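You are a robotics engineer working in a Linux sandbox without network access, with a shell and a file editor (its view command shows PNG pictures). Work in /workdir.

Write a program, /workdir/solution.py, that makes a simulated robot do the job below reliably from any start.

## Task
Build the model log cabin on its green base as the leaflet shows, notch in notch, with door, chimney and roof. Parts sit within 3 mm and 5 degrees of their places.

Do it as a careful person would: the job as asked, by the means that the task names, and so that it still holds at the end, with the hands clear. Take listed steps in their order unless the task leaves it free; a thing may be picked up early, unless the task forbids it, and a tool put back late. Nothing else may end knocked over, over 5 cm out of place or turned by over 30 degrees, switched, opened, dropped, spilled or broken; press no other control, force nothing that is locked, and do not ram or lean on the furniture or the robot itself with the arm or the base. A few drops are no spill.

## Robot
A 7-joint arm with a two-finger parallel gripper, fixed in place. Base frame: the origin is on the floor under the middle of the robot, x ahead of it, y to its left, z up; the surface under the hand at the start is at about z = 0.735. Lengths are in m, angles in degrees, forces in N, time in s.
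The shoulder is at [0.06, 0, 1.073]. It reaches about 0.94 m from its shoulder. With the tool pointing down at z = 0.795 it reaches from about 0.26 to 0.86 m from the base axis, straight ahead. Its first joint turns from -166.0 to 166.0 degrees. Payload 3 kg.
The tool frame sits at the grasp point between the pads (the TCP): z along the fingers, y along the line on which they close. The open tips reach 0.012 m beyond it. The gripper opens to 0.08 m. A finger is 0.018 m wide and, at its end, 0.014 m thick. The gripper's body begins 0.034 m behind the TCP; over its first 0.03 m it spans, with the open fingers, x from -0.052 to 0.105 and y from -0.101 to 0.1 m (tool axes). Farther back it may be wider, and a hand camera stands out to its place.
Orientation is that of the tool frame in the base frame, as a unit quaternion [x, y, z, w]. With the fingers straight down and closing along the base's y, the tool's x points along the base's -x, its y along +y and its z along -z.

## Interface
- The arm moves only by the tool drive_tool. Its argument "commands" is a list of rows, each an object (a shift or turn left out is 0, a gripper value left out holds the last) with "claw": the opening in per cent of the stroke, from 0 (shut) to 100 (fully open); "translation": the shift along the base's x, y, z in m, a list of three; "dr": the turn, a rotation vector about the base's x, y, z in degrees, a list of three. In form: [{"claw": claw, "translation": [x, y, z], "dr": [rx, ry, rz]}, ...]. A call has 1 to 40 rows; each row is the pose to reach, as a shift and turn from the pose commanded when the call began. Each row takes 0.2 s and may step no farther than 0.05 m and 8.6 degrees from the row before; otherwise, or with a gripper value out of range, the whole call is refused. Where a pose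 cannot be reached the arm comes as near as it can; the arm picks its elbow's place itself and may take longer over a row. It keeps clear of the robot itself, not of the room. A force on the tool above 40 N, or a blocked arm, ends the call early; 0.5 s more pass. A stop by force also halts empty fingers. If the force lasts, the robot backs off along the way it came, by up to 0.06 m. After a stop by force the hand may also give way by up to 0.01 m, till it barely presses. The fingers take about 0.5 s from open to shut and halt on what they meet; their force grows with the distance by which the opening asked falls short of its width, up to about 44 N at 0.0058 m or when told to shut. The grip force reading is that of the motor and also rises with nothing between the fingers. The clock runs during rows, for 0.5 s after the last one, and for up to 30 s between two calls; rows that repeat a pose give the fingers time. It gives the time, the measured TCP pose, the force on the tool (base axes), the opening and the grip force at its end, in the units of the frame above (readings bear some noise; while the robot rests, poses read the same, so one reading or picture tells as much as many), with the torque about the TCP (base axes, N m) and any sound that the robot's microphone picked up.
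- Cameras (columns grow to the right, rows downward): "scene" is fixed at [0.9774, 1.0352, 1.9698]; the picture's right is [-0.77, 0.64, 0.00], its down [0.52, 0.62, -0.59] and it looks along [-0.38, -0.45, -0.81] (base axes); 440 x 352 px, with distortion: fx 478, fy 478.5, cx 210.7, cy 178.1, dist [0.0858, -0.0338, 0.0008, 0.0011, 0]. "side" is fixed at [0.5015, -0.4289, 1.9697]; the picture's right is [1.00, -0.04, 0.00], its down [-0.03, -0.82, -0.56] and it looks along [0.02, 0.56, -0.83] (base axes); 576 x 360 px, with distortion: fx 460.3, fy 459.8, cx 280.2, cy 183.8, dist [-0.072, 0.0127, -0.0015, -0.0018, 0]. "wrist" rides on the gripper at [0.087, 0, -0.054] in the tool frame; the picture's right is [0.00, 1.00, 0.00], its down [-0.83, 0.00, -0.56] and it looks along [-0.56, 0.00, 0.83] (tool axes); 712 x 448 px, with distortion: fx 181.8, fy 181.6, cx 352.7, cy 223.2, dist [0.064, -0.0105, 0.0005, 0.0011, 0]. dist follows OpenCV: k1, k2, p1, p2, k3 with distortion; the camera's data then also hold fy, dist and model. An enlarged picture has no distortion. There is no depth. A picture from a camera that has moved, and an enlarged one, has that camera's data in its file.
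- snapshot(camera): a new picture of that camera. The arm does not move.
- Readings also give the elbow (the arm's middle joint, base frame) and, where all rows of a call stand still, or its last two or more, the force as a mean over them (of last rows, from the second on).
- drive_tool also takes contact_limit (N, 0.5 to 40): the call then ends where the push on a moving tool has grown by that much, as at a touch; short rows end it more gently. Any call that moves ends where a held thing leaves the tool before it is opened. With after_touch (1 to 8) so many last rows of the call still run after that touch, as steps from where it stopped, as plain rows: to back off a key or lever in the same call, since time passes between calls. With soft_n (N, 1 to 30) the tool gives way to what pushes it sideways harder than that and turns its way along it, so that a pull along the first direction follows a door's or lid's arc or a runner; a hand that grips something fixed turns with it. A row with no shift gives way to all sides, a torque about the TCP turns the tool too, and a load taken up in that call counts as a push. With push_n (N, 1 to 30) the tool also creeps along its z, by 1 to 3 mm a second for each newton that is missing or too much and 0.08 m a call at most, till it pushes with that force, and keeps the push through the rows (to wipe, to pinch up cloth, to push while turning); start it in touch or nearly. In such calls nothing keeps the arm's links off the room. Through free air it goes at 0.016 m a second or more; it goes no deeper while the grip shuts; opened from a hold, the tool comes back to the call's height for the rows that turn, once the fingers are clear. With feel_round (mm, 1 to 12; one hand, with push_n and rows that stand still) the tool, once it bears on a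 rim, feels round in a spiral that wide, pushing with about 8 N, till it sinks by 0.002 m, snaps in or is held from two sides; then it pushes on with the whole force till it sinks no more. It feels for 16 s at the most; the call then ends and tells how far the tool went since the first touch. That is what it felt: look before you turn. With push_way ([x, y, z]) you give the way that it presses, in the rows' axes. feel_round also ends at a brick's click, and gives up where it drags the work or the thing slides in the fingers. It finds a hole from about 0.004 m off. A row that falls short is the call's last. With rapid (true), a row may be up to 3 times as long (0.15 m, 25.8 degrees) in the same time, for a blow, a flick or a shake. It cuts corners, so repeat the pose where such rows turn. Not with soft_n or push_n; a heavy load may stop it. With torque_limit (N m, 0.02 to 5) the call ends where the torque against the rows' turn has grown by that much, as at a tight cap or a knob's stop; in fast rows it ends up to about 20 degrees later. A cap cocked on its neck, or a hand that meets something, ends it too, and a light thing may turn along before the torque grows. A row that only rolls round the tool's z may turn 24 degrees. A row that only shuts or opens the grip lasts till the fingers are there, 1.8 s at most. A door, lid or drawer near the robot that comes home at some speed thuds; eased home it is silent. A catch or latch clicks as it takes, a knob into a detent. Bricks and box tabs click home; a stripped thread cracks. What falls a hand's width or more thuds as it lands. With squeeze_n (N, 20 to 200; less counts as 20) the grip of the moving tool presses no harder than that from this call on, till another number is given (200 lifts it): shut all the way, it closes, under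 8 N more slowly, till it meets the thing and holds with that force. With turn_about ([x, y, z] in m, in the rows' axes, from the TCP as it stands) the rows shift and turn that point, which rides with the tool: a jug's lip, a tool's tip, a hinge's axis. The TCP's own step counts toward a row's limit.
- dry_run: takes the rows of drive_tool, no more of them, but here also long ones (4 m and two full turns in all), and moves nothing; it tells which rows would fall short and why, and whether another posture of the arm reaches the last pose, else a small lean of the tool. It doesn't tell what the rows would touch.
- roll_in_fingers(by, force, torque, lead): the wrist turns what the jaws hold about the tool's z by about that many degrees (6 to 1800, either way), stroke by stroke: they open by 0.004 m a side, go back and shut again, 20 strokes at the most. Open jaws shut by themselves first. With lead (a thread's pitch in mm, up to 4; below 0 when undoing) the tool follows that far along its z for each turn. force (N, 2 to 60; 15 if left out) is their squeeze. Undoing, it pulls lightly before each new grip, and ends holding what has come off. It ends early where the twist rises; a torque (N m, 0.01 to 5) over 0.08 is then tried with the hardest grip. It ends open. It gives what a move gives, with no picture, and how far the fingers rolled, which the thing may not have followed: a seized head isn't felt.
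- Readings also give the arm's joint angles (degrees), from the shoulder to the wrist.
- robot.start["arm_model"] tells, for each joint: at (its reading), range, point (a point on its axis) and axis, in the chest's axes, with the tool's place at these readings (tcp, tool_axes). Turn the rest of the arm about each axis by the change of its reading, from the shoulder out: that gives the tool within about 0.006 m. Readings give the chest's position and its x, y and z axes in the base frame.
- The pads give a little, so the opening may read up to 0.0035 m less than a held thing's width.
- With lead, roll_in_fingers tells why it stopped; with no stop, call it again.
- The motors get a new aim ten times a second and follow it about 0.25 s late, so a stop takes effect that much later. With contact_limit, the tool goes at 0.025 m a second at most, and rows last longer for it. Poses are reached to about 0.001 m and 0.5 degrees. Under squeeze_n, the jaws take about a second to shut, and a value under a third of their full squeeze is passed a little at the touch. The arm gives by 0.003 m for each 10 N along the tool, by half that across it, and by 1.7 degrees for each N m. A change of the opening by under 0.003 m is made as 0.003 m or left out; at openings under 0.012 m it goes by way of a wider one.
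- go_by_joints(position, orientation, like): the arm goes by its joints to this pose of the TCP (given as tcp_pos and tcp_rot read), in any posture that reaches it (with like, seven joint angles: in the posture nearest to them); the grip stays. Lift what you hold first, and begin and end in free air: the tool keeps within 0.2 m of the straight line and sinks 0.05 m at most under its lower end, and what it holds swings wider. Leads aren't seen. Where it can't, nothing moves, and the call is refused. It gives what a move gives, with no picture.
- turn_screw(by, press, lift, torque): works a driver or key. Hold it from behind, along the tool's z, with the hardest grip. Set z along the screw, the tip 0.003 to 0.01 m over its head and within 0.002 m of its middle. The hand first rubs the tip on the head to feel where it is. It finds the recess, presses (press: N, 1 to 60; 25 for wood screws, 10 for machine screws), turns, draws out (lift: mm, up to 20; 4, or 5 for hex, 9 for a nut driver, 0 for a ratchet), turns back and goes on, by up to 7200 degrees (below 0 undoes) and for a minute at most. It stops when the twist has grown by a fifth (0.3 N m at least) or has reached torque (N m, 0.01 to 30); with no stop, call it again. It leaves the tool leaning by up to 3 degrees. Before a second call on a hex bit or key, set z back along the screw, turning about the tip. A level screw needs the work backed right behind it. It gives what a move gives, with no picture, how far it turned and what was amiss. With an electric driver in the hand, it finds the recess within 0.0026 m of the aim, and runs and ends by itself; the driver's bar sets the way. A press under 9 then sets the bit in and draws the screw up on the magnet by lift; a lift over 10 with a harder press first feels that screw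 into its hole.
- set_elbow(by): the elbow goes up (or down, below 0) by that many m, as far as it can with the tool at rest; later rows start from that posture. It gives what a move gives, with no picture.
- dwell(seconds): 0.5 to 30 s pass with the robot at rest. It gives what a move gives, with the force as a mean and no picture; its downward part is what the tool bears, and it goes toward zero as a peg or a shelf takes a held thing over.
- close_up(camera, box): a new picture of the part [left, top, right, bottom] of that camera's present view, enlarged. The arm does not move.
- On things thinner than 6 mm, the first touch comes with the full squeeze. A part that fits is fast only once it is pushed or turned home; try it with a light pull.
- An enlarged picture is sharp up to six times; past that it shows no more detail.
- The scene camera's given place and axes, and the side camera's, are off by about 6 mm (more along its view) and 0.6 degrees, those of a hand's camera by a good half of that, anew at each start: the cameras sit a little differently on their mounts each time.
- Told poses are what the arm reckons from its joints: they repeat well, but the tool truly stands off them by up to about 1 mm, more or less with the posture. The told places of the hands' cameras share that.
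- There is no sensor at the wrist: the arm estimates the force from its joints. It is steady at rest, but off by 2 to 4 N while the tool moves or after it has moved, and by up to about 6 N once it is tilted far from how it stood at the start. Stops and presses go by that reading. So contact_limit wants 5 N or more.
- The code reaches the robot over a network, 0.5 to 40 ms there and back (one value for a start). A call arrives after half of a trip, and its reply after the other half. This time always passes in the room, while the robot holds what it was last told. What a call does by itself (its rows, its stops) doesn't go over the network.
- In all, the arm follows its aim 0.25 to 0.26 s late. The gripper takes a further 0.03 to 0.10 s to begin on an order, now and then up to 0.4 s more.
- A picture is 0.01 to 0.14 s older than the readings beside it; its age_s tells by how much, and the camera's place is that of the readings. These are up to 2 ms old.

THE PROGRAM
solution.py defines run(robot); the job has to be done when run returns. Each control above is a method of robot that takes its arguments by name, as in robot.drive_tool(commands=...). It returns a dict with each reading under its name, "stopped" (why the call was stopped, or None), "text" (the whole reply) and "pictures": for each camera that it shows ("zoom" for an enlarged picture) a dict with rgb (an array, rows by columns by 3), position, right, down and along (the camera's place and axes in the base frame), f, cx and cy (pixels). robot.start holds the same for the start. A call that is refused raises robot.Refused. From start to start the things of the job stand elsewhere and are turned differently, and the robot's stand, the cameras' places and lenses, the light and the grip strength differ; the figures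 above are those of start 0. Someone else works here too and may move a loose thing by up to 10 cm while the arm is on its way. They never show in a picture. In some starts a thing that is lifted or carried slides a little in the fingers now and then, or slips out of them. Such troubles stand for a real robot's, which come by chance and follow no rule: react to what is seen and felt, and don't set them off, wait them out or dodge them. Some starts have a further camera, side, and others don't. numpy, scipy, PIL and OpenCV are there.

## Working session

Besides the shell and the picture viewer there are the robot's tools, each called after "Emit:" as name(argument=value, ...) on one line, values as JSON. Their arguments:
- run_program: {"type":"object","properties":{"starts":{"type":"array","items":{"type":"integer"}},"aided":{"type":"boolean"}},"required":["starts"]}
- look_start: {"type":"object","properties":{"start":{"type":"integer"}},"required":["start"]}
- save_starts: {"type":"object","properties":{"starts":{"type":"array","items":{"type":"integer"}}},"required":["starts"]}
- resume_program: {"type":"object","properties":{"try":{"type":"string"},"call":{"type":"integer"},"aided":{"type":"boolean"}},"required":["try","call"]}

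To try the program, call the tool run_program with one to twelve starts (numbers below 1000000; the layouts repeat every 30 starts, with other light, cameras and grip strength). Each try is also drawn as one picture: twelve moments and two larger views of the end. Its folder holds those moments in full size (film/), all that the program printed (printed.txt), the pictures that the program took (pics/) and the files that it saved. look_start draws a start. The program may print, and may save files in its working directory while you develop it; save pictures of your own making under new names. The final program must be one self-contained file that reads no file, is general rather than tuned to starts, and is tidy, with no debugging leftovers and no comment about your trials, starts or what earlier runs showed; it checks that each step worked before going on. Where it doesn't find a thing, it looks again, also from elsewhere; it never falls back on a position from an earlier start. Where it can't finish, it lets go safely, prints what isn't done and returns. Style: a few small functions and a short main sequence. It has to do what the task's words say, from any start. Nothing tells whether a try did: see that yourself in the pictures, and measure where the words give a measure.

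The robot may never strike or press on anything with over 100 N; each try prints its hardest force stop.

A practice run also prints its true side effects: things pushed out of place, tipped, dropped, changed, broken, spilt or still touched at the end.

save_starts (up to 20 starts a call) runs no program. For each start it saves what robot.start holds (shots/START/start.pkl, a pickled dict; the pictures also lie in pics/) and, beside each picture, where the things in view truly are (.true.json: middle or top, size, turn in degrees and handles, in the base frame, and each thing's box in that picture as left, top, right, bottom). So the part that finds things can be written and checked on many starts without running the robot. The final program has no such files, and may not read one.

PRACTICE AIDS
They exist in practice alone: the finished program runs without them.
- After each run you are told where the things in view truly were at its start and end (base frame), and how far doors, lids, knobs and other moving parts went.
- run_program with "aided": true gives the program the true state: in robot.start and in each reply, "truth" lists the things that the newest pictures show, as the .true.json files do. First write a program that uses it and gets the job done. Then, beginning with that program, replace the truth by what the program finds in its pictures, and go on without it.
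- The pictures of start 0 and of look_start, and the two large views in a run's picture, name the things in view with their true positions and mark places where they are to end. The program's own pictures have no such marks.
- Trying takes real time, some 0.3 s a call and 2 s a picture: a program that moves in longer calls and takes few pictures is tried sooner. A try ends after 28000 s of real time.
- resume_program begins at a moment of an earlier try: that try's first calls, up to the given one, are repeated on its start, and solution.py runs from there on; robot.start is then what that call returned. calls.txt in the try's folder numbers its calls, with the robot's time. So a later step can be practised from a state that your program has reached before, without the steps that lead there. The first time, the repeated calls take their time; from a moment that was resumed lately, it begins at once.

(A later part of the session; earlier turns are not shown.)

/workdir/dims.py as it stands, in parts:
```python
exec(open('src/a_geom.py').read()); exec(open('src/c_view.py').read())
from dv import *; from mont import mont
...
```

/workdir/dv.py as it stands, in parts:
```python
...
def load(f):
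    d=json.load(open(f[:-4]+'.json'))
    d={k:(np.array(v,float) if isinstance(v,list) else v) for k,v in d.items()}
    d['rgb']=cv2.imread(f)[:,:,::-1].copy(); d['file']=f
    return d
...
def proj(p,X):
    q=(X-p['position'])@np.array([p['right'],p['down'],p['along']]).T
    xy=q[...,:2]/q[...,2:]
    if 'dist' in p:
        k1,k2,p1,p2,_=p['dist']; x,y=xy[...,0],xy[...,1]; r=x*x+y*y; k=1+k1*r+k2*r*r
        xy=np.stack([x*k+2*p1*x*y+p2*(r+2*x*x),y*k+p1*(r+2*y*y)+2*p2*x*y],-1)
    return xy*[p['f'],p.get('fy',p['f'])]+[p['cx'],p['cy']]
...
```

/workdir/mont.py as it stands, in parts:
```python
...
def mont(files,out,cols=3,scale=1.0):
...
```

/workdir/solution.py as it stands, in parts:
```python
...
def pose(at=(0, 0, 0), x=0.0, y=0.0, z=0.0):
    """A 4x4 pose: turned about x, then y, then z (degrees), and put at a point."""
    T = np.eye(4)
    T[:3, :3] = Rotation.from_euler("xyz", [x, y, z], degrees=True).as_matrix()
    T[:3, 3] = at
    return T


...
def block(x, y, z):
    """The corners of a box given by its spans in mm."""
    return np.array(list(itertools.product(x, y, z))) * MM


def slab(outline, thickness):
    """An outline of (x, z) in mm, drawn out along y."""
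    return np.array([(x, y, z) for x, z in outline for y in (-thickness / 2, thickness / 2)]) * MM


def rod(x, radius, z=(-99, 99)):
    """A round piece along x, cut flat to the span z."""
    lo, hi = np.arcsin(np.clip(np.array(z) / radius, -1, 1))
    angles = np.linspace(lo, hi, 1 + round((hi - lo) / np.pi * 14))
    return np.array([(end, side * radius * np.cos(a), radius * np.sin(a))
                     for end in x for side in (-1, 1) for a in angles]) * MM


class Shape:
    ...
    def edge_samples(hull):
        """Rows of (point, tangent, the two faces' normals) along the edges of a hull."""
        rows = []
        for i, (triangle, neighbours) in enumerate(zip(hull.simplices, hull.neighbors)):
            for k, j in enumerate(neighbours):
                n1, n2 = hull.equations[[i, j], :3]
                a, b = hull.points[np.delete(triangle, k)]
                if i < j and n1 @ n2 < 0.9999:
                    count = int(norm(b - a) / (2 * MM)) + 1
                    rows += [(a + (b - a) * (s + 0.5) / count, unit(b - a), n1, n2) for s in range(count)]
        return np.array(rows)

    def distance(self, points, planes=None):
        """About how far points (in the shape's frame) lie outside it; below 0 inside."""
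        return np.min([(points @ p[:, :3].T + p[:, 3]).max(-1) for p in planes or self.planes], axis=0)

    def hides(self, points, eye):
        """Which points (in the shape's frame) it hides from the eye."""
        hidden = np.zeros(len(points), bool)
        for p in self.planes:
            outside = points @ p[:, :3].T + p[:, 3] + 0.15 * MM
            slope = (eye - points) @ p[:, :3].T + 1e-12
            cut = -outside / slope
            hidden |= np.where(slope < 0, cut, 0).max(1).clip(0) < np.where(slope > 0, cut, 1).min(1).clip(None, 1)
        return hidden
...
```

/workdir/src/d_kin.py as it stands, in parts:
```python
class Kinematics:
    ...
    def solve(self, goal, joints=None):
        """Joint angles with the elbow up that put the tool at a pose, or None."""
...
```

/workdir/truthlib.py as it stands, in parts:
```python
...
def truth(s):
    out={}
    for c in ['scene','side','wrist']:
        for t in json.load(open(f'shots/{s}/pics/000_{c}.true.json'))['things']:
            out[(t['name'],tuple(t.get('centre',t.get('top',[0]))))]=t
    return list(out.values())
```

View /workdir/tmp/m.png

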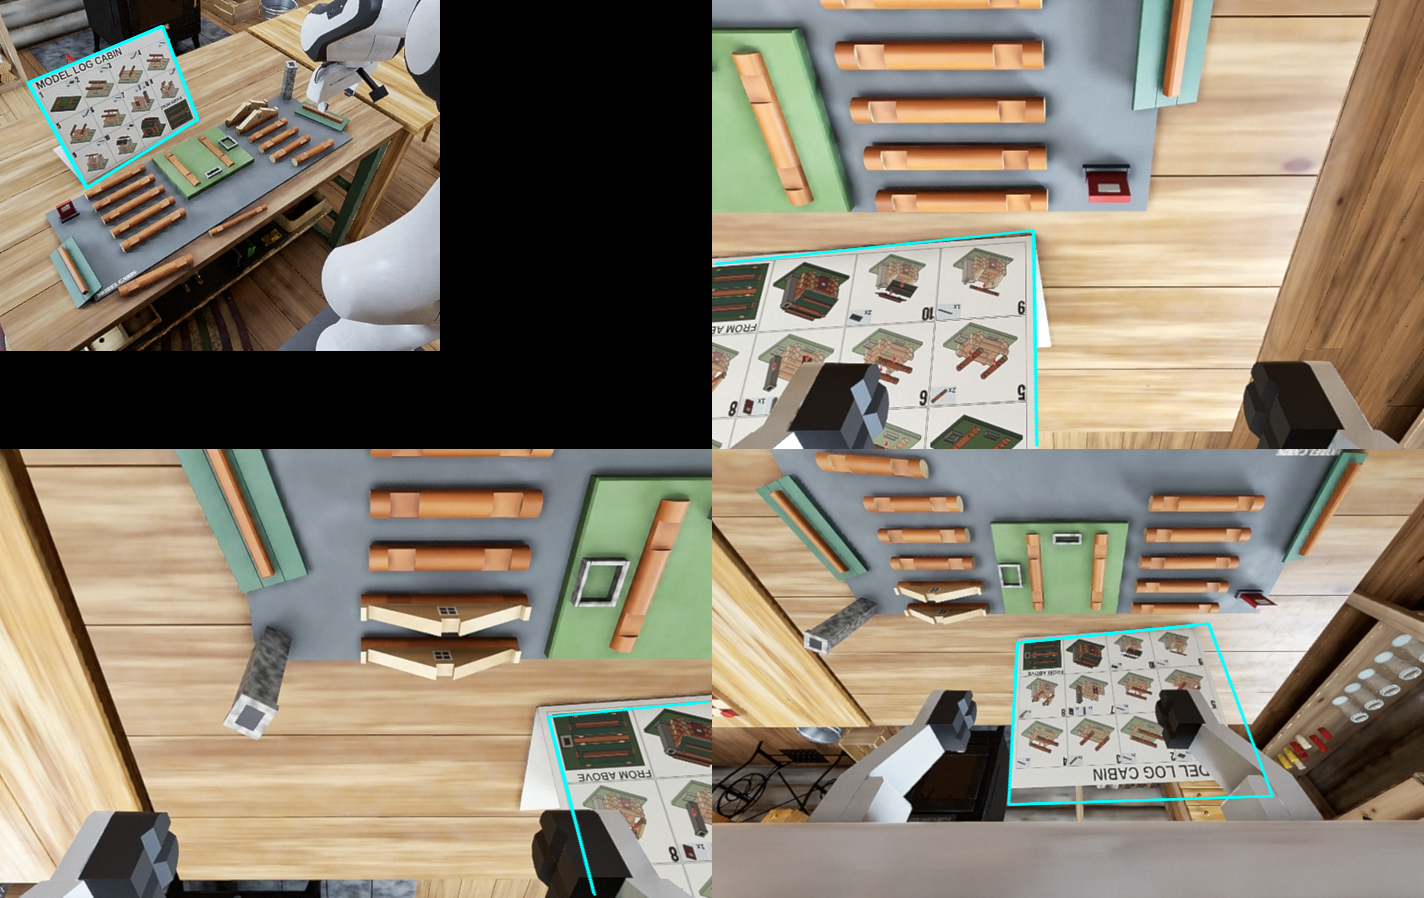

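```bash
cd /workdir && mkdir -p old && cp -r src old/src1 && sed -i "s#src/a_geom#old/src1/a_geom#; s#src/c_view#old/src1/c_view#" dims.py && cat > src/a_geom.py <<'E'
"""Builds the model log cabin.

Every thing is known as a solid model. The hand camera finds the models by their edges and colours. Each part
is then gripped in a way that is free of collisions at both ends, measured in the hand over its place,
lowered by feel, let go and checked.
"""
import functools
import itertools

import cv2
import numpy as np
from scipy.spatial import ConvexHull
from scipy.spatial.transform import Rotation

MM = 0.001
inv = np.linalg.inv
norm = np.linalg.norm


# ---------------------------------------------------------------- Poses and solids

def pose(at=(0, 0, 0), x=0.0, y=0.0, z=0.0):
    """A 4x4 pose: turned about x, then y, then z (degrees), and put at a point."""
    T = np.eye(4)
    T[:3, :3] = Rotation.from_euler("xyz", [x, y, z], degrees=True).as_matrix()
    T[:3, 3] = at
    return T


def shift(x=0.0, y=0.0, z=0.0):
    """A shift in mm, as a pose."""
    T = np.eye(4)
    T[:3, 3] = x * MM, y * MM, z * MM
    return T


def nudge(step):
    """The pose of a shift and a rotation vector (radians)."""
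    T = np.eye(4)
    T[:3, :3] = cv2.Rodrigues(np.asarray(step[3:6], float))[0]
    T[:3, 3] = step[:3]
    return T


def turn(A, B):
    """The rotation vector (degrees, base axes) that leads from one pose to another."""
    return Rotation.from_matrix(B[:3, :3] @ A[:3, :3].T).as_rotvec(degrees=True)


def apply(T, points):
    return points @ T[:3, :3].T + T[:3, 3]


def unit(v):
    return v / np.maximum(norm(v, axis=-1, keepdims=True), 1e-12)


def block(x, y, z):
    """The corners of a box given by its spans in mm."""
    return np.array(list(itertools.product(x, y, z))) * MM


def bevelled(x, y, z, width, height):
    """A box whose edges at the second z are bevelled."""
    narrow = [np.add(span, (width, -width)) for span in (x, y)]
    return np.vstack([block(x, y, (z[0], z[1] - height * np.sign(z[1] - z[0]))), block(*narrow, z[1:])])


def slab(outline, thickness):
    """An outline of (x, z) in mm, drawn out along y."""
    return np.array([(x, y, z) for x, z in outline for y in (-thickness / 2, thickness / 2)]) * MM


def rod(x, radius, z):
    """A round piece along x, cut flat to the span z."""
    lo, hi = np.arcsin(np.clip(np.array(z) / radius, -1, 1))
    angles = np.linspace(lo, hi, 1 + round((hi - lo) / np.pi * 12))
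    return np.array([(end, side * radius * np.cos(a), radius * np.sin(a))
                     for end in x for side in (-1, 1) for a in angles]) * MM


def notched(half, radius, notch, width, cut, rest=(-99, 99)):
    """A log along x with notches at +-notch, where only the span of z named by cut is left."""
    ends = [-half, -notch - width / 2, -notch + width / 2, notch - width / 2, notch + width / 2, half]
    return [rod(ends[i:i + 2], radius, cut if i % 2 else rest) for i in range(5)]


def moved(T, solids):
    return [apply(T, corners) for corners in solids]


def mirrored(*solids):
    """The solids and their copies half a turn about z."""
    return [*solids, *moved(pose(z=180), solids)]


class Shape:
    """A union of convex solids, given as lists of corner points under the names of their paints."""

    def __init__(self, **paints):
        self.planes, samples, names = [], [], []
        for name, solids in paints.items():
            hulls = [ConvexHull(corners) for corners in solids]
            planes = [np.unique(h.equations.round(7), axis=0) for h in hulls]
            edges = np.vstack([self.edge_samples(h) for h in hulls])
            point, n1, n2 = edges[:, 0], edges[:, 2], edges[:, 3]
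            probes = [point + 0.2 * MM * (0.35 * unit(n1 + n2) + side * unit(n1 - n2)) for side in (-1, 1)]
            samples.append(edges[np.all([self.distance(p, planes) > 0 for p in probes], axis=0)])
            names += [name] * len(samples[-1])
            self.planes += planes
        self.point, self.tangent, self.n1, self.n2 = np.vstack(samples).transpose(1, 0, 2)
        self.paint = np.array([list(PAINTS).index(name) for name in names])
        self.sharp = np.sum(self.n1 * self.n2, axis=1) < 0.9
        self.inner = self.point - 3 * MM * unit(self.n1 + self.n2)
        self.corners = np.vstack([corners for solids in paints.values() for corners in solids])
        self.low, self.high = self.corners.min(0), self.corners.max(0)

    @staticmethod
    def edge_samples(hull):
        """Rows of (point, tangent, the two faces' normals) along the edges of a hull."""
        rows = []
        for i, (triangle, neighbours) in enumerate(zip(hull.simplices, hull.neighbors)):
            for k, j in enumerate(neighbours):
                n1, n2 = hull.equations[[i, j], :3]
                a, b = hull.points[np.delete(triangle, k)]
                if i < j and n1 @ n2 < 0.9999:
                    count = int(norm(b - a) / (2.5 * MM)) + 1
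                    along = a + (b - a) * (np.arange(count)[:, None] + 0.5) / count
                    rows.append(np.stack(np.broadcast_arrays(along, unit(b - a), n1, n2), axis=1))
        return np.vstack(rows)

    def distance(self, points, planes=None):
        """About how far points (in the shape's frame) lie outside it; below 0 inside."""
        return np.min([(points @ p[:, :3].T + p[:, 3]).max(-1) for p in planes or self.planes], axis=0)

    def hides(self, points, eye):
        """Which points (in the shape's frame) it hides from the eye."""
        hidden = np.zeros(len(points), bool)
        for p in self.planes:
            outside = points @ p[:, :3].T + p[:, 3] + 0.15 * MM
            slope = (eye - points) @ p[:, :3].T + 1e-12
            cut = -outside / slope
            hidden |= np.where(slope < 0, cut, 0).max(1).clip(0) < np.where(slope > 0, cut, 1).min(1).clip(None, 1)
        return hidden

    def outline(self, eye):
        """Indices of the edge samples that show from the eye (in the shape's frame)."""
        facing1, facing2 = (np.sum(n * (eye - self.point), axis=1) > 0 for n in (self.n1, self.n2))
        index = np.flatnonzero((facing1 ^ facing2) | (facing1 & self.sharp))
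        return index[~self.hides(self.point[index], eye)]


# How well the a and b of a Lab colour suit each paint: 0 or less not at all, 1 or more fully.
PAINTS = {
    "log": lambda a, b: np.minimum((a - 4) / 10, (b - 0.6 * a) / 6),
    "red": lambda a, b: np.minimum((a - 10) / 10, (1.3 * a - b) / 6),
    "green": lambda a, b: (-a - 3) / 6,
    "pale": lambda a, b: (b - 2) / 8,
    "grey": lambda a, b: (24 - np.hypot(a, b)) / 10,
    "any": lambda a, b: np.ones_like(a),
}
E
cat > src/b_kit.py <<'E'


# ---------------------------------------------------------------- The kit (mm)

def socket(x, y, height):
    """A rim with a lead-in round an opening of the given half sizes."""
    def wall(inner, length):
        outline = [(0, 0), (4.3, 0), (4.3, height), (1.5, height), (0, height - 1.5)]
        return slab([(inner + u, z) for u, z in outline], 2 * length + 8.6)
    return mirrored(wall(x, y), apply(pose(z=90), wall(y, x)))


@functools.cache
def hand(gap):
    """The gripper in the tool's frame, opened by that many mm."""
    g = gap / 2
    pad = block((-9, 9), (g, g + 9), (-3.4, 12))
    finger = [block((-9, 9), (g + 9, g + 14), (-3.4, 12)), block((-10.5, 10.5), (g + 11, g + 26), (-34, -20)),
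              np.vstack([block((-9, 9), (g + 8, g + 15), [-3.4]), block((-10.5, 10.5), (g + 17, g + 26), [-20])])]
    body = np.vstack([block((-18, 18), (-100, 100), [-34]), block((-22, 22), (-104, 104), [-44]),
                      block((-32, 32), (-104, 104), (-75, -105))])
    boxes = [block((-54, -29), (-15, 15), (-85, -44)), block((-45, 45), (-45, 45), (-160, -105))]
    return Shape(any=mirrored(pad), grey=[*mirrored(*finger), body, *boxes])


CAMERA = Shape(any=[block((72, 115), (-15, 15), (-87, -48)), block((30, 80), (-8, 8), (-105, -70))])
BASE = Shape(
    green=[bevelled((-105.3, 132.4), (-92, 92), (-18, 0), 1.6, 3.5)],
    log=mirrored(*moved(shift(x=60) @ pose(z=90), notched(75, 12, 45, 25.3, (0, 5.6), (0, 99)))),
    grey=moved(shift(y=-67.1), socket(20.5, 4.5, 10)) + moved(shift(x=107.2), socket(15.5, 18.5, 12)))
MAT = Shape(grey=[block((-438, 438), (-148, 148), (0, 9))])
LEAFLET = Shape(grey=moved(pose(x=-30), [block((-210, 210), (0, 2), (0, 297))]))
LONG = Shape(log=notched(90, 12, 60, 25.4, (-5.6, 5.6)))
SHORT = Shape(log=notched(75, 12, 45, 25.4, (-5.6, 5.6)))
RIDGE = Shape(log=notched(85, 7.9, 60, 15.3, (-4.1, 4.1)))
GABLE = Shape(
    log=notched(83, 11.8, 45, 25.4, (-5.6, 99)),
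    pale=mirrored(slab([(8.6, 5), (75.3, 5), (75.3, 14.3), (8.6, 51.2)], 14.5), block((0, 8.6), (-7.25, 7.25), (5, 43.3)),
                  slab([(75.3, 5), (83, 5), (83, 19.7), (77.8, 19.7), (75.3, 14.3)], 14.5)),
    any=[block((-9, 9), (-7.5, 7.5), (18.3, 36.6))])
PANEL = Shape(
    green=[block((-82.5, 82.5), (-35, 35), (0, 4.8))],
    log=[bevelled((-70, 70), (-6, 6), (4.8, 17.8), 2, 2)],
    any=mirrored(bevelled((41, 51), (-20, 20), (0, -6.2), 2.5, 3)))
DOOR = Shape(red=[block((-20, 20), (-4, 4), (0, 58))], any=[block((-10.3, 10.3), (-4.3, 4.3), (35.8, 50.2))])
CHIMNEY = Shape(grey=[block((-15, 15), (-18, 18), (0, 121.6)), block((-17, 17), (-20, 20), (121.6, 129))],
                any=[block((-9, 9), (-12, 12), (128, 129.2))])
E
cat > src/c_view.py <<'E'


# ---------------------------------------------------------------- Seeing

def edge_tensor(lab):
    """For each pixel the squared colour gradient, as a vector of twice its angle."""
    gx, gy = (cv2.Scharr(lab, cv2.CV_32F, dx, 1 - dx) / 32 for dx in (1, 0))
    return np.dstack([(gx * gx - gy * gy).sum(2), 2 * (gx * gy).sum(2)])


def paint_fits(lab):
    return np.clip([suits(lab[..., 1], lab[..., 2]) for suits in PAINTS.values()], 0, 1)


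def sample(image, pixels):
    pixels = pixels.astype(np.float32)
    return cv2.remap(image, pixels[..., 0], pixels[..., 1], cv2.INTER_CUBIC, borderMode=cv2.BORDER_REPLICATE)


def camera_pose(picture):
    T = np.eye(4)
    T[:3] = np.column_stack([picture[key] for key in ("right", "down", "along", "position")])
    return T


class View:
    """An enlarged (so undistorted) picture, with its camera's pose and the things that hide others in it."""

    def __init__(self, picture, mount=np.eye(4), screens=()):
        self.f, self.centre = picture["f"], np.array([picture["cx"], picture["cy"]])
        self.T, self.screens = camera_pose(picture) @ mount, list(screens)
        self.lab = cv2.cvtColor(cv2.GaussianBlur(np.float32(picture["rgb"]) / 255, (0, 0), 0.9), cv2.COLOR_RGB2Lab)
        self.tensor = edge_tensor(self.lab)

    def project(self, points):
        """Pixels and depths of points."""
        local = (points - self.T[:3, 3]) @ self.T[:3, :3]
        depth = np.maximum(local[..., 2:], 1e-3)
        return self.centre + self.f * local[..., :2] / depth, depth[..., 0]

    def holds(self, points):
        pixels = self.project(points)[0]
        return np.all((pixels > 3) & (pixels < np.array(self.lab.shape[1::-1]) - 4), axis=-1)

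    def grain(self, T):
        """The size of a pixel at a pose."""
        return self.project(T[:3, 3])[1] / self.f

    def visible(self, shape, T, others=()):
        """Indices of the shape's edge samples that this view would show if it stood at T."""
        index = shape.outline(apply(inv(T), self.T[:3, 3]))
        index = index[self.holds(apply(T, shape.point[index]))]
        for screen, at in [*self.screens, *others]:
            back = inv(at)
            index = index[~screen.hides(apply(back @ T, shape.point[index]), apply(back, self.T[:3, 3]))]
        return index

    def edges_near(self, points, tangents, reach):
        """Searches across model edges. Gives each one's direction of search in space, and the
        offsets (m) and strengths (0 to 1) of the picture's edges that run alike."""
        pixels, depth = self.project(points)
        along = unit(self.project(points + MM * tangents)[0] - pixels)
        normal = np.column_stack([-along[:, 1], along[:, 0]])
        count = int(min(reach * self.f / np.median(depth), 80)) + 4
        steps = np.arange(-count, count + 1)
        found = sample(self.tensor, pixels[:, None] + steps[:, None] * normal[:, None])
        nx, ny = normal.T[..., None]
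        energy = found[..., 0] * (nx * nx - ny * ny) + found[..., 1] * 2 * nx * ny
        profile = np.sqrt(np.maximum(3 * energy - 2 * norm(found, axis=2), 0))
        before, peak, after = profile[:, :-2], profile[:, 1:-1], profile[:, 2:]
        strength = np.where((peak > before) & (peak >= after), peak ** 2 / (peak ** 2 + 1.5 ** 2), 0)
        offset = steps[1:-1] + np.clip((after - before) / np.maximum(2 * (2 * peak - before - after), 1e-6), -1, 1)
        best = np.argsort(-strength, axis=1)[:, :6]
        slant = -np.sum(normal * (pixels - self.centre), axis=1) / self.f
        across = np.column_stack([normal, slant]) @ self.T[:3, :3].T
        size = norm(across, axis=1, keepdims=True)
        offset = np.take_along_axis(offset, best, 1) * depth[:, None] / self.f / size
        return across / size, offset, np.take_along_axis(strength, best, 1)


def levers(T, points, directions):
    """How far points go along their directions for a small step of the frame T."""
    directions = directions @ T[:3, :3]
    return np.hstack([directions, np.cross(apply(inv(T), points), directions)])


def best_step(rows, blur, slack, so_far):
    """The step that lays edge samples on the picture edges near them. rows: (levers, offsets, strengths)
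    for each view. slack: how freely each of the step's values may go beyond the steps so far."""
    jacobian, offset, strength = (np.vstack(column) for column in zip(*rows))
    hold, step = np.diag((2 * blur / np.array(slack)) ** 2), np.zeros(len(slack))
    for _ in range(8):
        miss = offset - (jacobian @ step)[:, None]
        weight = strength * np.exp(-0.5 * (miss / blur) ** 2)
        weight /= weight.sum(1, keepdims=True) + 0.15
        step += np.linalg.solve((jacobian.T * weight.sum(1)) @ jacobian + hold,
                                jacobian.T @ (weight * miss).sum(1) - hold @ (so_far + step))
    return step


def blurs(doubt, grain):
    """Ever finer tolerances, from the doubt about a pose down to a pixel."""
    return np.geomspace(doubt, grain, 2 + max(0, round(np.log2(doubt / grain))))


FREE = (0.02, 0.02, 0.02, 0.5, 0.5, 0.5)
LEVEL = (0.05, 0.05, 0.0002, 0.0005, 0.0005, 0.5)


def fit(shape, T, views, doubt=4 * MM, others=(), slack=FREE):
    """Moves a shape from about T till its edges lie on those in the pictures."""
    total = np.zeros(6)
    for blur in blurs(doubt, max(0.25 * MM, np.mean([view.grain(T) for view in views]))):
        rows = []
        for view in views:
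            index = view.visible(shape, T, others)
            if len(index):
                points = apply(T, shape.point[index])
                across, *edges = view.edges_near(points, shape.tangent[index] @ T[:3, :3].T, 2.5 * blur)
                rows.append((levers(T, points, across), *edges))
        if rows:
            step = best_step(rows, blur, slack, total)
            T, total = T @ nudge(step), total + step
    return T


def balance(tangents):
    """Weights that let the few edges across a thing count about as much as the many along it."""
    weights = np.sum((tangents @ tangents.T) ** 8, axis=1) ** -0.7
    return weights / weights.sum()


def likeness(shape, T, views, others=()):
    """How well the pictures bear out the edges and paints of a shape at T, from 0 to 1."""
    total, count = 0.0, 20
    for view in views:
        index = view.visible(shape, T, others)
        if len(index) > 10:
            blur = max(0.35 * MM, view.grain(T))
            tangents = shape.tangent[index] @ T[:3, :3].T
            _, offset, strength = view.edges_near(apply(T, shape.point[index]), tangents, 3 * blur)
            edges = balance(tangents) @ np.max(strength * np.exp(-0.5 * (offset / blur) ** 2), axis=1)
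            colours = paint_fits(sample(view.lab, view.project(apply(T, shape.inner[index]))[0][None])[0])
            total += len(index) * edges * colours[shape.paint[index], np.arange(len(index))].mean()
            count += len(index)
    return total / count


def search(view, ground, half, wanted):
    """Slides the outlines of shapes over the picture, rectified to a patch of ground with these half sizes.
    wanted: (shape, its poses at the patch's origin, how many to find). Gives (score, shape, pose) for each."""
    cell, rim = 2.5 * MM, 90
    nx, ny = (int(h / cell) for h in half)
    xs, ys = (np.arange(-2 * (n + rim), 2 * (n + rim)) * cell / 2 - cell / 4 for n in (nx, ny))

    @functools.cache
    def level(height):
        points = apply(ground, np.dstack([*np.meshgrid(xs, ys), np.full((len(ys), len(xs)), height * MM)]))
        lab = sample(view.lab, view.project(points)[0])
        tensor = edge_tensor(lab)
        tensor = cv2.GaussianBlur(tensor / (norm(tensor, axis=2, keepdims=True) + 3 ** 2), (0, 0), 1.5)
        inside = view.holds(points)
        return [cv2.resize(m * inside, None, fx=0.5, fy=0.5, interpolation=cv2.INTER_AREA)
                for m in (tensor[..., 0], tensor[..., 1], *paint_fits(lab))]

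    def window(point, channel):
        i, j = np.round(point[:2] / cell).astype(int) + rim
        return level(6 * round(point[2] / (6 * MM)))[channel][j:j + 2 * ny, i:i + 2 * nx]

    found = []
    for shape, poses, count in wanted:
        best, which = np.zeros((2, 2 * ny, 2 * nx), np.float32)
        for k, T in enumerate(poses):
            index, weights = plan_outline(shape, tuple(T[2, :3].round(3)))
            tangents = shape.tangent[index] @ T[:3, :3].T
            angles = 2 * np.arctan2(tangents[:, 1], tangents[:, 0])
            edges, colours = np.zeros((2, *best.shape), np.float32)
            for point, angle, weight in zip(apply(T, shape.point[index]), angles, weights):
                cv2.scaleAdd(window(point, 0), -weight * np.cos(angle), edges, edges)
                cv2.scaleAdd(window(point, 1), -weight * np.sin(angle), edges, edges)
            for point, paint in zip(apply(T, shape.inner[index[::3]]), shape.paint[index[::3]]):
                colours += window(point, 2 + paint)
            score = edges * (colours / len(index[::3])) ** 2
            which[score > best] = k
            np.maximum(best, score, out=best)
        peaks = np.argwhere((best == cv2.dilate(best, np.ones((15, 15)))) & (best > 0.05))
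        for j, i in sorted(peaks, key=lambda peak: -best[tuple(peak)])[:count]:
            found.append((best[j, i], shape, ground @ pose(((i - nx) * cell, (j - ny) * cell, 0)) @ poses[int(which[j, i])]))
    return found


@functools.cache
def plan_outline(shape, up):
    """Some sixty edge samples that show when a shape is seen from far above, and their weights."""
    index = shape.outline(10 * np.array(up) + 0.01)
    index = index[(abs(shape.tangent[index] @ up) < 0.7) & (shape.point[index] @ up < 0.135)]
    index = np.random.default_rng(0).permutation(index)[:90]
    flat = shape.tangent[index] - np.outer(shape.tangent[index] @ up, up)
    return index, balance(unit(flat))
E
cat > lib.py <<'E'
import sys,time,glob,os
for f in ('a_geom','b_kit','c_view'): exec(open(f'/workdir/src/{f}.py').read())
from dv import load; from mont import mont; from truthlib import truth
np.set_printoptions(suppress=True,linewidth=200)
NAME={globals()[k]:k for k in 'BASE MAT LEAFLET LONG SHORT RIDGE GABLE PANEL DOOR CHIMNEY'.split()}
def show(T): return np.r_[T[:3,3]*1e3,Rotation.from_matrix(T[:3,:3]).as_euler('xyz',degrees=True)].round(1)
def wrist_view(p,s,mount=np.eye(4),gap=80):
    import pickle
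    st=pickle.load(open(f'/workdir/shots/{s}/start.pkl','rb')); T=pose(st['tcp_pos']); T[:3,:3]=Rotation.from_quat(st['tcp_rot']).as_matrix()
    tool=camera_pose(p)@inv(inv(T)@camera_pose(st['pictures']['wrist']))
    v=View(p,mount,[(hand(gap),tool)]); v.rgb=p['rgb']; v.tool=tool; return v
def draw(v,items,s=1,im=None,col=(255,255,0)):
    if im is None: im=cv2.resize(v.rgb[:,:,::-1],None,fx=s,fy=s,interpolation=cv2.INTER_CUBIC)
    for shape,T in items:
        i=v.visible(shape,T,[o for o in items if o[1] is not T])
        for p in v.project(apply(T,shape.point[i]))[0]: cv2.circle(im,tuple(np.round(((p+.5)*s-.5)*8).astype(int)),6,col,-1,cv2.LINE_AA,3)
    return im
def zooms(run): return [load(f) for f in sorted(glob.glob(f'/workdir/runs/{run}/pics/*zoom.png'))]
def truebase(s):
    b=[t for t in truth(s) if 'base' in t['name']][0]
    return pose((*b['centre'][:2],.762),z=b['yaw'])@pose((-.0135,0,0))
E
cat > t8.py <<'E'
t0=__import__('time').time()
exec(open('lib.py').read())
print('load',time.time()-t0,{NAME[k]:len(k.point) for k in NAME})
def lying(shape,*rests,period=180):
    out=[]
    for R in rests:
        c=apply(R,shape.corners); mid=(c.min(0)+c.max(0))/2
        out+=[pose(z=a)@pose((-mid[0],-mid[1],-c[:,2].min()))@R for a in range(0,period,4)]
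    return out
I=np.eye(4)
W=[(LONG,lying(LONG,I),8),(SHORT,lying(SHORT,I),8),(RIDGE,lying(RIDGE,I),3),(GABLE,lying(GABLE,I),4),(PANEL,lying(PANEL,I),2),(DOOR,lying(DOOR,I),2),(CHIMNEY,lying(CHIMNEY,I)+lying(CHIMNEY,pose(x=90),pose(y=90),period=360),3)]
s=int(sys.argv[1]); P=zooms(f'010_start{s}'); B=truebase(s); V=[wrist_view(p,s) for p in P[1:7]]
for v,(x,y) in zip(V,[(-340,-140),(-340,100),(340,-140),(340,100),(0,-140),(0,100)]):
    t0=time.time(); F=search(v,B@shift(x,y,-22),(.28,.18),W); print('t',time.time()-t0)
    for sc,sh,T in sorted(F,key=lambda f:-f[0])[:14]: print('   ',round(sc,2),NAME[sh],show(inv(B)@T)[[0,1,3,4,5]])
    if x>0: break
E
python3 t8.py 7
```

```text
load 1.0317280292510986 {'BASE': 3308, 'MAT': 1896, 'LEAFLET': 1156, 'LONG': 1692, 'SHORT': 1404, 'RIDGE': 1596, 'GABLE': 2166, 'PANEL': 1062, 'DOOR': 256, 'CHIMNEY': 464}
t 3.7269511222839355
    0.48 LONG [-222.5 -120.     0.     0.     0. ]
    0.48 GABLE [-237.5 -120.     0.     0.     0. ]
    0.44 PANEL [-377.5  -92.5    0.     0.    92. ]
    0.42 GABLE [-212.5 -120.     0.     0.     0. ]
    0.4 SHORT [-240. -120.    0.    0.    0.]
    0.4 LONG [-222.5  -70.     0.     0.     0. ]
    0.38 LONG [-222.5  -17.5    0.     0.     0. ]
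    0.37 RIDGE [-217.5 -115.     0.     0.     0. ]
    0.36 DOOR [-375.    32.5    0.     0.   176. ]
    0.36 LONG [-202.5  -67.5    0.     0.     0. ]
    0.35 LONG [-502.5  -57.5    0.     0.    96. ]
    0.34 LONG [-222.5   32.5    0.     0.     0. ]
    0.34 RIDGE [-202.5  -62.5    0.     0.     0. ]
    0.33 SHORT [-240.  -70.    0.    0.    0.]
t 3.3906924724578857
    0.44 DOOR [-380.   55.    0.    0.    0.]
    0.37 LONG [-222.5  -70.     0.     0.     0. ]
    0.36 LONG [-202.5  -67.5    0.     0.     0. ]
    0.35 LONG [-222.5  -17.5    0.     0.     0. ]
    0.34 DOOR [-375.    32.5    0.     0.   176. ]
    0.33 CHIMNEY [-244.6   57.5   -0.    90.     0. ]
    0.33 RIDGE [-205.   -62.5    0.     0.     0. ]
    0.32 CHIMNEY [-370.    -2.5    0.     0.    96. ]
    0.31 SHORT [-205.   -67.5    0.     0.     0. ]
    0.31 SHORT [-240.   -67.5    0.     0.     0. ]
    0.3 GABLE [-237.5  -17.5    0.     0.     0. ]
    0.29 GABLE [-237.5  -70.     0.     0.     0. ]
    0.29 RIDGE [-222.5  -17.5    0.     0.     0. ]
    0.28 CHIMNEY [-244.6   25.    -0.    90.     0. ]
t 3.4492838382720947
    0.5 SHORT [ 252.5 -170.     0.     0.     0. ]
    0.49 PANEL [ 412.5 -145.     0.     0.   108. ]
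    0.45 CHIMNEY [162.5 -42.5   0.    0.    0. ]
    0.44 CHIMNEY [481.8 -23.4 -12.   90.    0. ]
    0.43 SHORT [ 252.5 -120.     0.     0.     0. ]
    0.41 SHORT [252.5 -67.5   0.    0.    0. ]
    0.39 SHORT [252.5 -17.5   0.    0.    0. ]
    0.36 GABLE [ 247.5 -120.     0.     0.     0. ]
    0.36 GABLE [ 247.5 -170.     0.     0.     0. ]
    0.31 CHIMNEY [ 269.6  -72.5 -180.    90.     0. ]
    0.31 RIDGE [ 260. -115.    0.    0.    0.]
    0.3 RIDGE [260.  -62.5   0.    0.    0. ]
    0.3 RIDGE [ 260. -165.    0.    0.    0.]
    0.29 GABLE [ 280. -120.    0.    0.    0.]<sys>:0: UserWarning: Gimbal lock detected. Setting third angle to zero since it is not possible to uniquely determine all angles.
```

```bash
cd /workdir && cat >> src/c_view.py <<'E'


def calibrate(base, views, pads):
    """Finds how the hand camera truly sits on its mount, from views of the base and of the robot's own
    finger pads. Puts the views right, and gives the correction and the base's pose."""
    total, mount = np.zeros(12), np.eye(4)
    for blur in [*blurs(6 * MM, 0.4 * MM), 0.4 * MM]:
        rows = []
        for view, (shape, T) in [(view, (BASE, base)) for view in views] + [(view, view.screens[0]) for view in pads]:
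            index = view.visible(shape, T)
            index = index if shape is BASE else np.repeat(index[shape.point[index, 2] > -3.5 * MM], 8)
            points = apply(T, shape.point[index])
            across, *edges = view.edges_near(points, shape.tangent[index] @ T[:3, :3].T, 2.5 * blur)
            rows.append((np.hstack([levers(T, points, across) * (shape is BASE), -levers(view.T, points, across)]), *edges))
        step = best_step(rows, blur, LEVEL[:2] + (0.02,) + LEVEL[3:] + (0.01,) * 3 + (0.02,) * 3, total)
        base, mount, total = base @ nudge(step[:6]), mount @ nudge(step[6:]), total + step
        for view in views + pads:
            view.T = view.T @ nudge(step[6:])
    return mount, base
E
cat > t9.py <<'E'
exec(open('lib.py').read())
P=zooms('008_start3'); Q=zooms('009_start3')
for sel in (range(10),range(17),range(10,17)):
    V=[wrist_view(P[i],3) for i in sel]; F=[wrist_view(Q[i],3,gap=80) for i in (0,1,2)]
    m,b=calibrate(truebase(3),V,F); print(show(m),show(inv(truebase(3))@b))
mont([draw(f,[f.screens[0]]) for f in F],'tmp/m.png',2)
for s in (0,1,7,10,12,16,18,22,24,26):
    P=zooms(f'010_start{s}'); V=[wrist_view(p,s) for p in P[7:10]]; F=[wrist_view(p,s) for p in P[11:]]
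    m,b=calibrate(truebase(s),V,F); print(s,show(m),show(inv(truebase(s))@b),[round(likeness(BASE,b,[v]),2) for v in V]); np.save(f'tmp/mount_{s}.npy',np.array([m,b]))
E
python3 t9.py
```

```text
[ 2.1 -0.7 -3.7  0.1  0.3  0.2] [-0.6  1.2 -2.   0.1  0.  -0.1]
[ 2.1 -0.8 -3.7  0.1  0.3  0.2] [-0.6  1.2 -2.   0.1 -0.  -0.1]
[ 2.1 -0.  -3.5  0.4  0.3  0.3] [-0.6  1.  -2.   0.  -0.  -0.2]
0 [ 6.   2.9 -9.  -0.3 -2.1  3.4] [ 1.6  0.9 11.   0.   0.  -4.2] [np.float64(0.73), np.float64(0.73), np.float64(0.74)]
1 [-1.3 -3.2 -4.1  0.3  0.2  0.3] [-0.9 -0.5 -2.6 -0.   0.  -0.2] [np.float64(0.68), np.float64(0.7), np.float64(0.72)]
7 [ 0.6  3.6 -7.3 -0.2  0.1  0.3] [-0.5 -0.5 14.1  0.  -0.  -0. ] [np.float64(0.74), np.float64(0.75), np.float64(0.76)]
10 [ 1.5 -2.  -1.4 -0.3 -0.2  0.1] [-0.3 -0.1 -2.6  0.   0.  -0.3] [np.float64(0.71), np.float64(0.7), np.float64(0.7)]
12 [-2.4  2.1 -6.2  0.1 -0.2  0.1] [ 0.1 -0.7 -2.1 -0.   0.   0. ] [np.float64(0.7), np.float64(0.73), np.float64(0.74)]
16 [ 1.3  1.4  2.2 -0.  -0.2  0.4] [-0.3 -0.6 -2.6 -0.  -0.  -0.4] [np.float64(0.73), np.float64(0.74), np.float64(0.76)]
18 [ -1.    5.4 -12.2  -0.1   0.7  -1.1] [-1.6  0.1 13.9  0.   0.   0.5] [np.float64(0.74), np.float64(0.74), np.float64(0.74)]
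22 [ 2.8  5.8 -2.2 -0.3 -0.7  1.2] [ 1.3  1.1 13.2  0.  -0.  -1.5] [np.float64(0.76), np.float64(0.75), np.float64(0.76)]
24 [ 3.9  3.5 -8.8 -0.5 -0.1  0.2] [-0.8  0.4 14.5  0.   0.  -0.2] [np.float64(0.71), np.float64(0.71), np.float64(0.74)]
26 [  7.3   5.8 -12.3  -0.5  -1.3   2. ] [ 0.7  1.  12.6  0.   0.  -2.5] [np.float64(0.74), np.float64(0.74), np.float64(0.75)]
```

View /workdir/tmp/m.png

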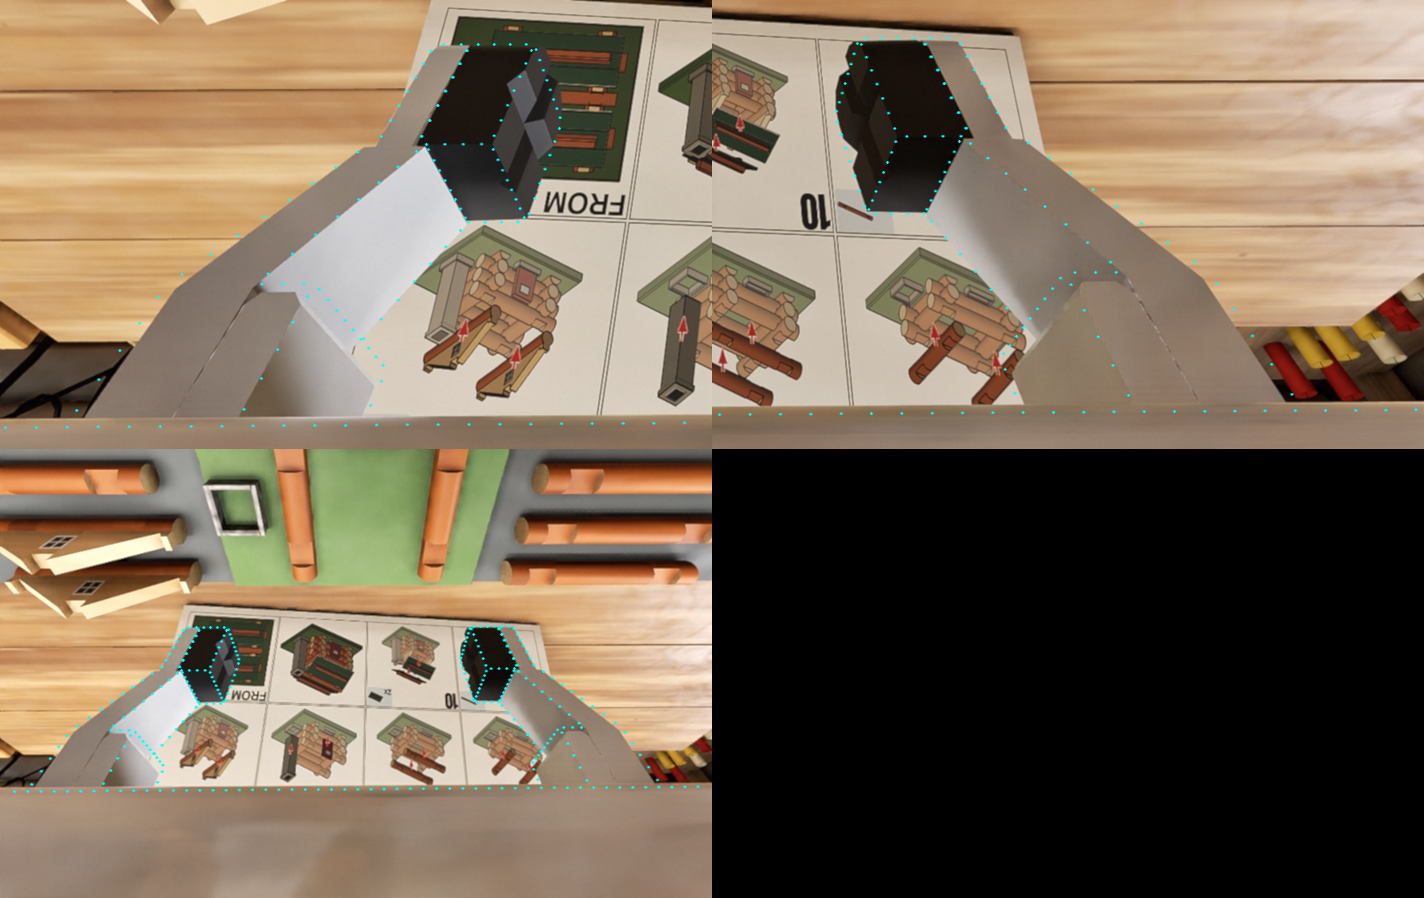

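```bash
cd /workdir && cat > t10.py <<'E'
exec(open('lib.py').read())
for s in (1,10,12,16):
    P=zooms(f'010_start{s}'); m,b=np.load(f'tmp/mount_{s}.npy'); V=[wrist_view(p,s,m) for p in P[1:10]]
    out=[]
    for t in truth(s):
        if 'log' in t['name'] and t['tilt']==0:
            sh=LONG if 'long' in t['name'] else SHORT; T=pose(t['centre'],z=t['yaw']); F=fit(sh,T,V[:6]); out.append(show(inv(T)@F))
    print(s,np.mean(out,0).round(2),np.std(out,0).round(2),show(fit(BASE,b,V[:6]))[2],show(b)[2])
    T=fit(MAT,truebase(s)@shift(14,-52,-27),V[:6],8*MM); print(show(inv(b)@T),likeness(MAT,T,V[:6]))
m=np.load('tmp/mount3.npy'); V=[wrist_view(p,3,m) for p in zooms('007_start3')]
for x in (.358,.408): print(show(fit(LONG,pose((x,.305,.7555),z=90),V[5:7])),show(fit(SHORT,pose((x,-.175,.7555),z=90),V[10:12])))
print(show(fit(DOOR,pose((.5805,.457,.744),z=90),V[0:4])),show(fit(GABLE,pose((.558,-.175,.7555),z=90),V[12:16])),show(fit(CHIMNEY,pose((.604,-.3725,.744),z=-17),V[16:20])))
E
python3 t10.py
```

```text
1 [-0.46  0.4  -3.37  7.24 -0.06 -0.31] [0.32 0.7  0.27 5.18 0.3  0.13] 759.8 759.4
[ 11.7 -50.  -23.7   0.8  -0.1   0.1] 0.4058988720828398
10 [ 0.46 -0.05 -2.74  6.66 -0.01 -0.3 ] [0.38 0.73 0.57 4.04 0.3  0.17] 760.7 759.4
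[ 12.9 -50.1 -23.4   1.1   0.1   0.3] 0.35495237165162313
12 [ 0.65 -0.07 -2.96  4.11 -0.03  0.12] [0.22 0.55 0.73 5.63 0.28 0.27] 760.1 759.9
[ 11.6 -50.  -24.3   0.8  -0.2  -0.1] 0.37393925575452547
16 [ 1.23 -0.75 -3.43  5.22 -0.11 -0.29] [0.8  0.94 0.79 3.8  0.58 0.34] 759.7 759.4
[ 14.  -50.6 -25.4   1.9  -0.2   0.2] 0.3621431242268599
[358.8 305.4 754.    2.2  -0.   89.9] [ 358.1 -176.1  753.2    1.3   -0.    89.9]
[408.9 305.4 754.1   1.3   0.1  89.9] [ 408.3 -176.2  753.4    2.1   -0.    89.9]
[580.9 457.1 742.2   0.2   0.1  89.9] [ 558.6 -175.8  753.5   -0.1    0.1   89.9] [ 604.9 -373.6  743.6   -0.1   -0.3  -17.1]
```

```bash
cd /workdir && python3 - <<'E'
import re
s=open('src/c_view.py').read()
s=s[:s.index('def calibrate')]+'''def calibrate(base, views, pads):
    """Finds how the hand camera truly sits on its mount, from views of the base with the hand turned
    different ways and one of the finger pads. Gives the correction and the base's pose."""
    total, mount = np.zeros(12), np.eye(4)
    for blur in [6 * MM, *blurs(6 * MM, 0.4 * MM)]:
        rows = []
        for view in views:
            index = view.visible(BASE, base)
            points = apply(base, BASE.point[index])
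            across, *edges = view.edges_near(points, BASE.tangent[index] @ base[:3, :3].T, 2.5 * blur)
            rows.append((np.hstack([levers(base, points, across), -levers(view.T, points, across)]), *edges))
        step = best_step(rows, blur, (0.05, 0.05, 0.05, 1e-4, 1e-4, 0.5, 0.005, 0.005, 0.005, 0.02, 0.02, 0.02), total)
        base, mount, total = base @ nudge(step[:6]), mount @ nudge(step[6:]), total + step
        for view in [*views, pads]:
            view.T = view.T @ nudge(step[6:])
    tool = pads.screens.pop()[1]
    sunk = max(np.arange(-12, 12, 0.25), key=lambda z: likeness(PADS, tool @ shift(z=z), [pads]))
    return mount @ inv(pads.T) @ shift(z=sunk) @ pads.T, shift(z=sunk) @ base
'''
open('src/c_view.py','w').write(s)
s=open('src/b_kit.py').read()
s=s.replace('''CAMERA = Shape''','''PADS = Shape(black=mirrored(*moved(shift(y=44.5), [slab([(-9, -5.6), (9, -5.6), (9, 9.8), (-9, 9.8)], 9)])))
CAMERA = Shape''')
open('src/b_kit.py','w').write(s)
s=open('src/a_geom.py').read()
s=s.replace('''lambda a, b:''','''lambda L, a, b:''').replace('''    "any"''','''    "black": lambda L, a, b: (40 - L) / 15,\n    "any"''').replace("How well the a and b of a Lab colour suit","How well a Lab colour suits")
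open('src/a_geom.py','w').write(s)
s=open('src/c_view.py').read()
s=s.replace("suits(lab[..., 1], lab[..., 2])","suits(*np.moveaxis(lab, -1, 0))")
open('src/c_view.py','w').write(s)
E
cat > t9.py <<'E'
exec(open('lib.py').read())
from dv import ortho
ims=[]
for s in (0,1,7,10,12,16,18,22,24,26):
    P=zooms(f'010_start{s}'); V=[wrist_view(p,s) for p in P[7:10]]; F=wrist_view(P[11],s)
    m,b=calibrate(truebase(s),V,F); V=[wrist_view(p,s,m) for p in P[7:10]]; F=wrist_view(P[11],s,m); F.screens=[]
    print(s,show(m),show(inv(truebase(s))@b),[round(float(likeness(BASE,b,[v])),2) for v in V],likeness(PADS,F.tool,[F]),show(inv(F.tool)@fit(PADS,F.tool,[F],.5*MM,slack=(.01,.01,1e-6,1e-6,1e-6,1e-6)))[:2]); np.save(f'tmp/mount_{s}.npy',np.array([m,b]))
    ims.append(draw(F,[(PADS,F.tool)])[120:380])
mont(ims,'tmp/m.png',2)
E
python3 t9.py
```

```text
0 [ 4.1 -2.6 -0.7 -0.2 -0.9  1.5] [ 0.4  0.5  1.   0.  -0.  -1.9] [0.73, 0.72, 0.75] 0.160896838704111 [ 0.3 -1.7]
1 [-0.5 -2.7 -6.6  0.  -0.1  0.6] [-0.7 -0.4  0.1  0.   0.  -0.5] [0.7, 0.7, 0.73] 0.3671876757391831 [0.9 0.1]
7 [ 0.2 -4.5  4.4 -0.3  0.3 -0.1] [-0.8 -0.6 -0.   0.  -0.   0.4] [0.74, 0.75, 0.76] 0.2689798345476614 [0.6 0.8]
10 [ 1.5 -0.8 -3.4 -0.3 -0.1 -0.1] [-0.4 -0.1 -0.1  0.   0.  -0. ] [0.71, 0.7, 0.7] 0.31712098754225304 [0.1 0.5]
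12 [-2.6  3.1 -8.8 -0.1 -0.1  0. ] [ 0.1 -0.7  0.8  0.   0.   0.1] [0.71, 0.73, 0.74] 0.32578408195715336 [ 0.6 -0. ]
16 [ 1.2  1.9 -0.4 -0.2 -0.1  0.2] [-0.4 -0.6  0.2 -0.  -0.  -0.2] [0.74, 0.74, 0.76] 0.38524911276745805 [0.7 0.2]
18 [-0.1 -2.8 -0.2 -0.2  0.4 -0.8] [-1.3  0.2 -0.5  0.   0.   0.1] [0.75, 0.73, 0.75] 0.36491572380946036 [0.4 0.5]
22 [ 1.8  2.4  3.1 -0.2 -0.2  0.5] [ 0.8  0.9  6.8  0.  -0.  -0.7] [0.75, 0.74, 0.77] 0.1719657735155646 [ 0.4 -0.4]
24 [ 4.2 -3.9  2.5 -0.5 -0.2  0.3] [-0.7  0.5  0.9  0.   0.  -0.4] [0.71, 0.71, 0.74] 0.375925389729053 [ 0.3 -0.1]
26 [ 6.  -1.2 -2.3 -0.5 -0.5  0.8] [-0.1  0.7  0.4  0.   0.  -1. ] [0.74, 0.73, 0.75] 0.285753556624875 [ 0.6 -0.4]
```

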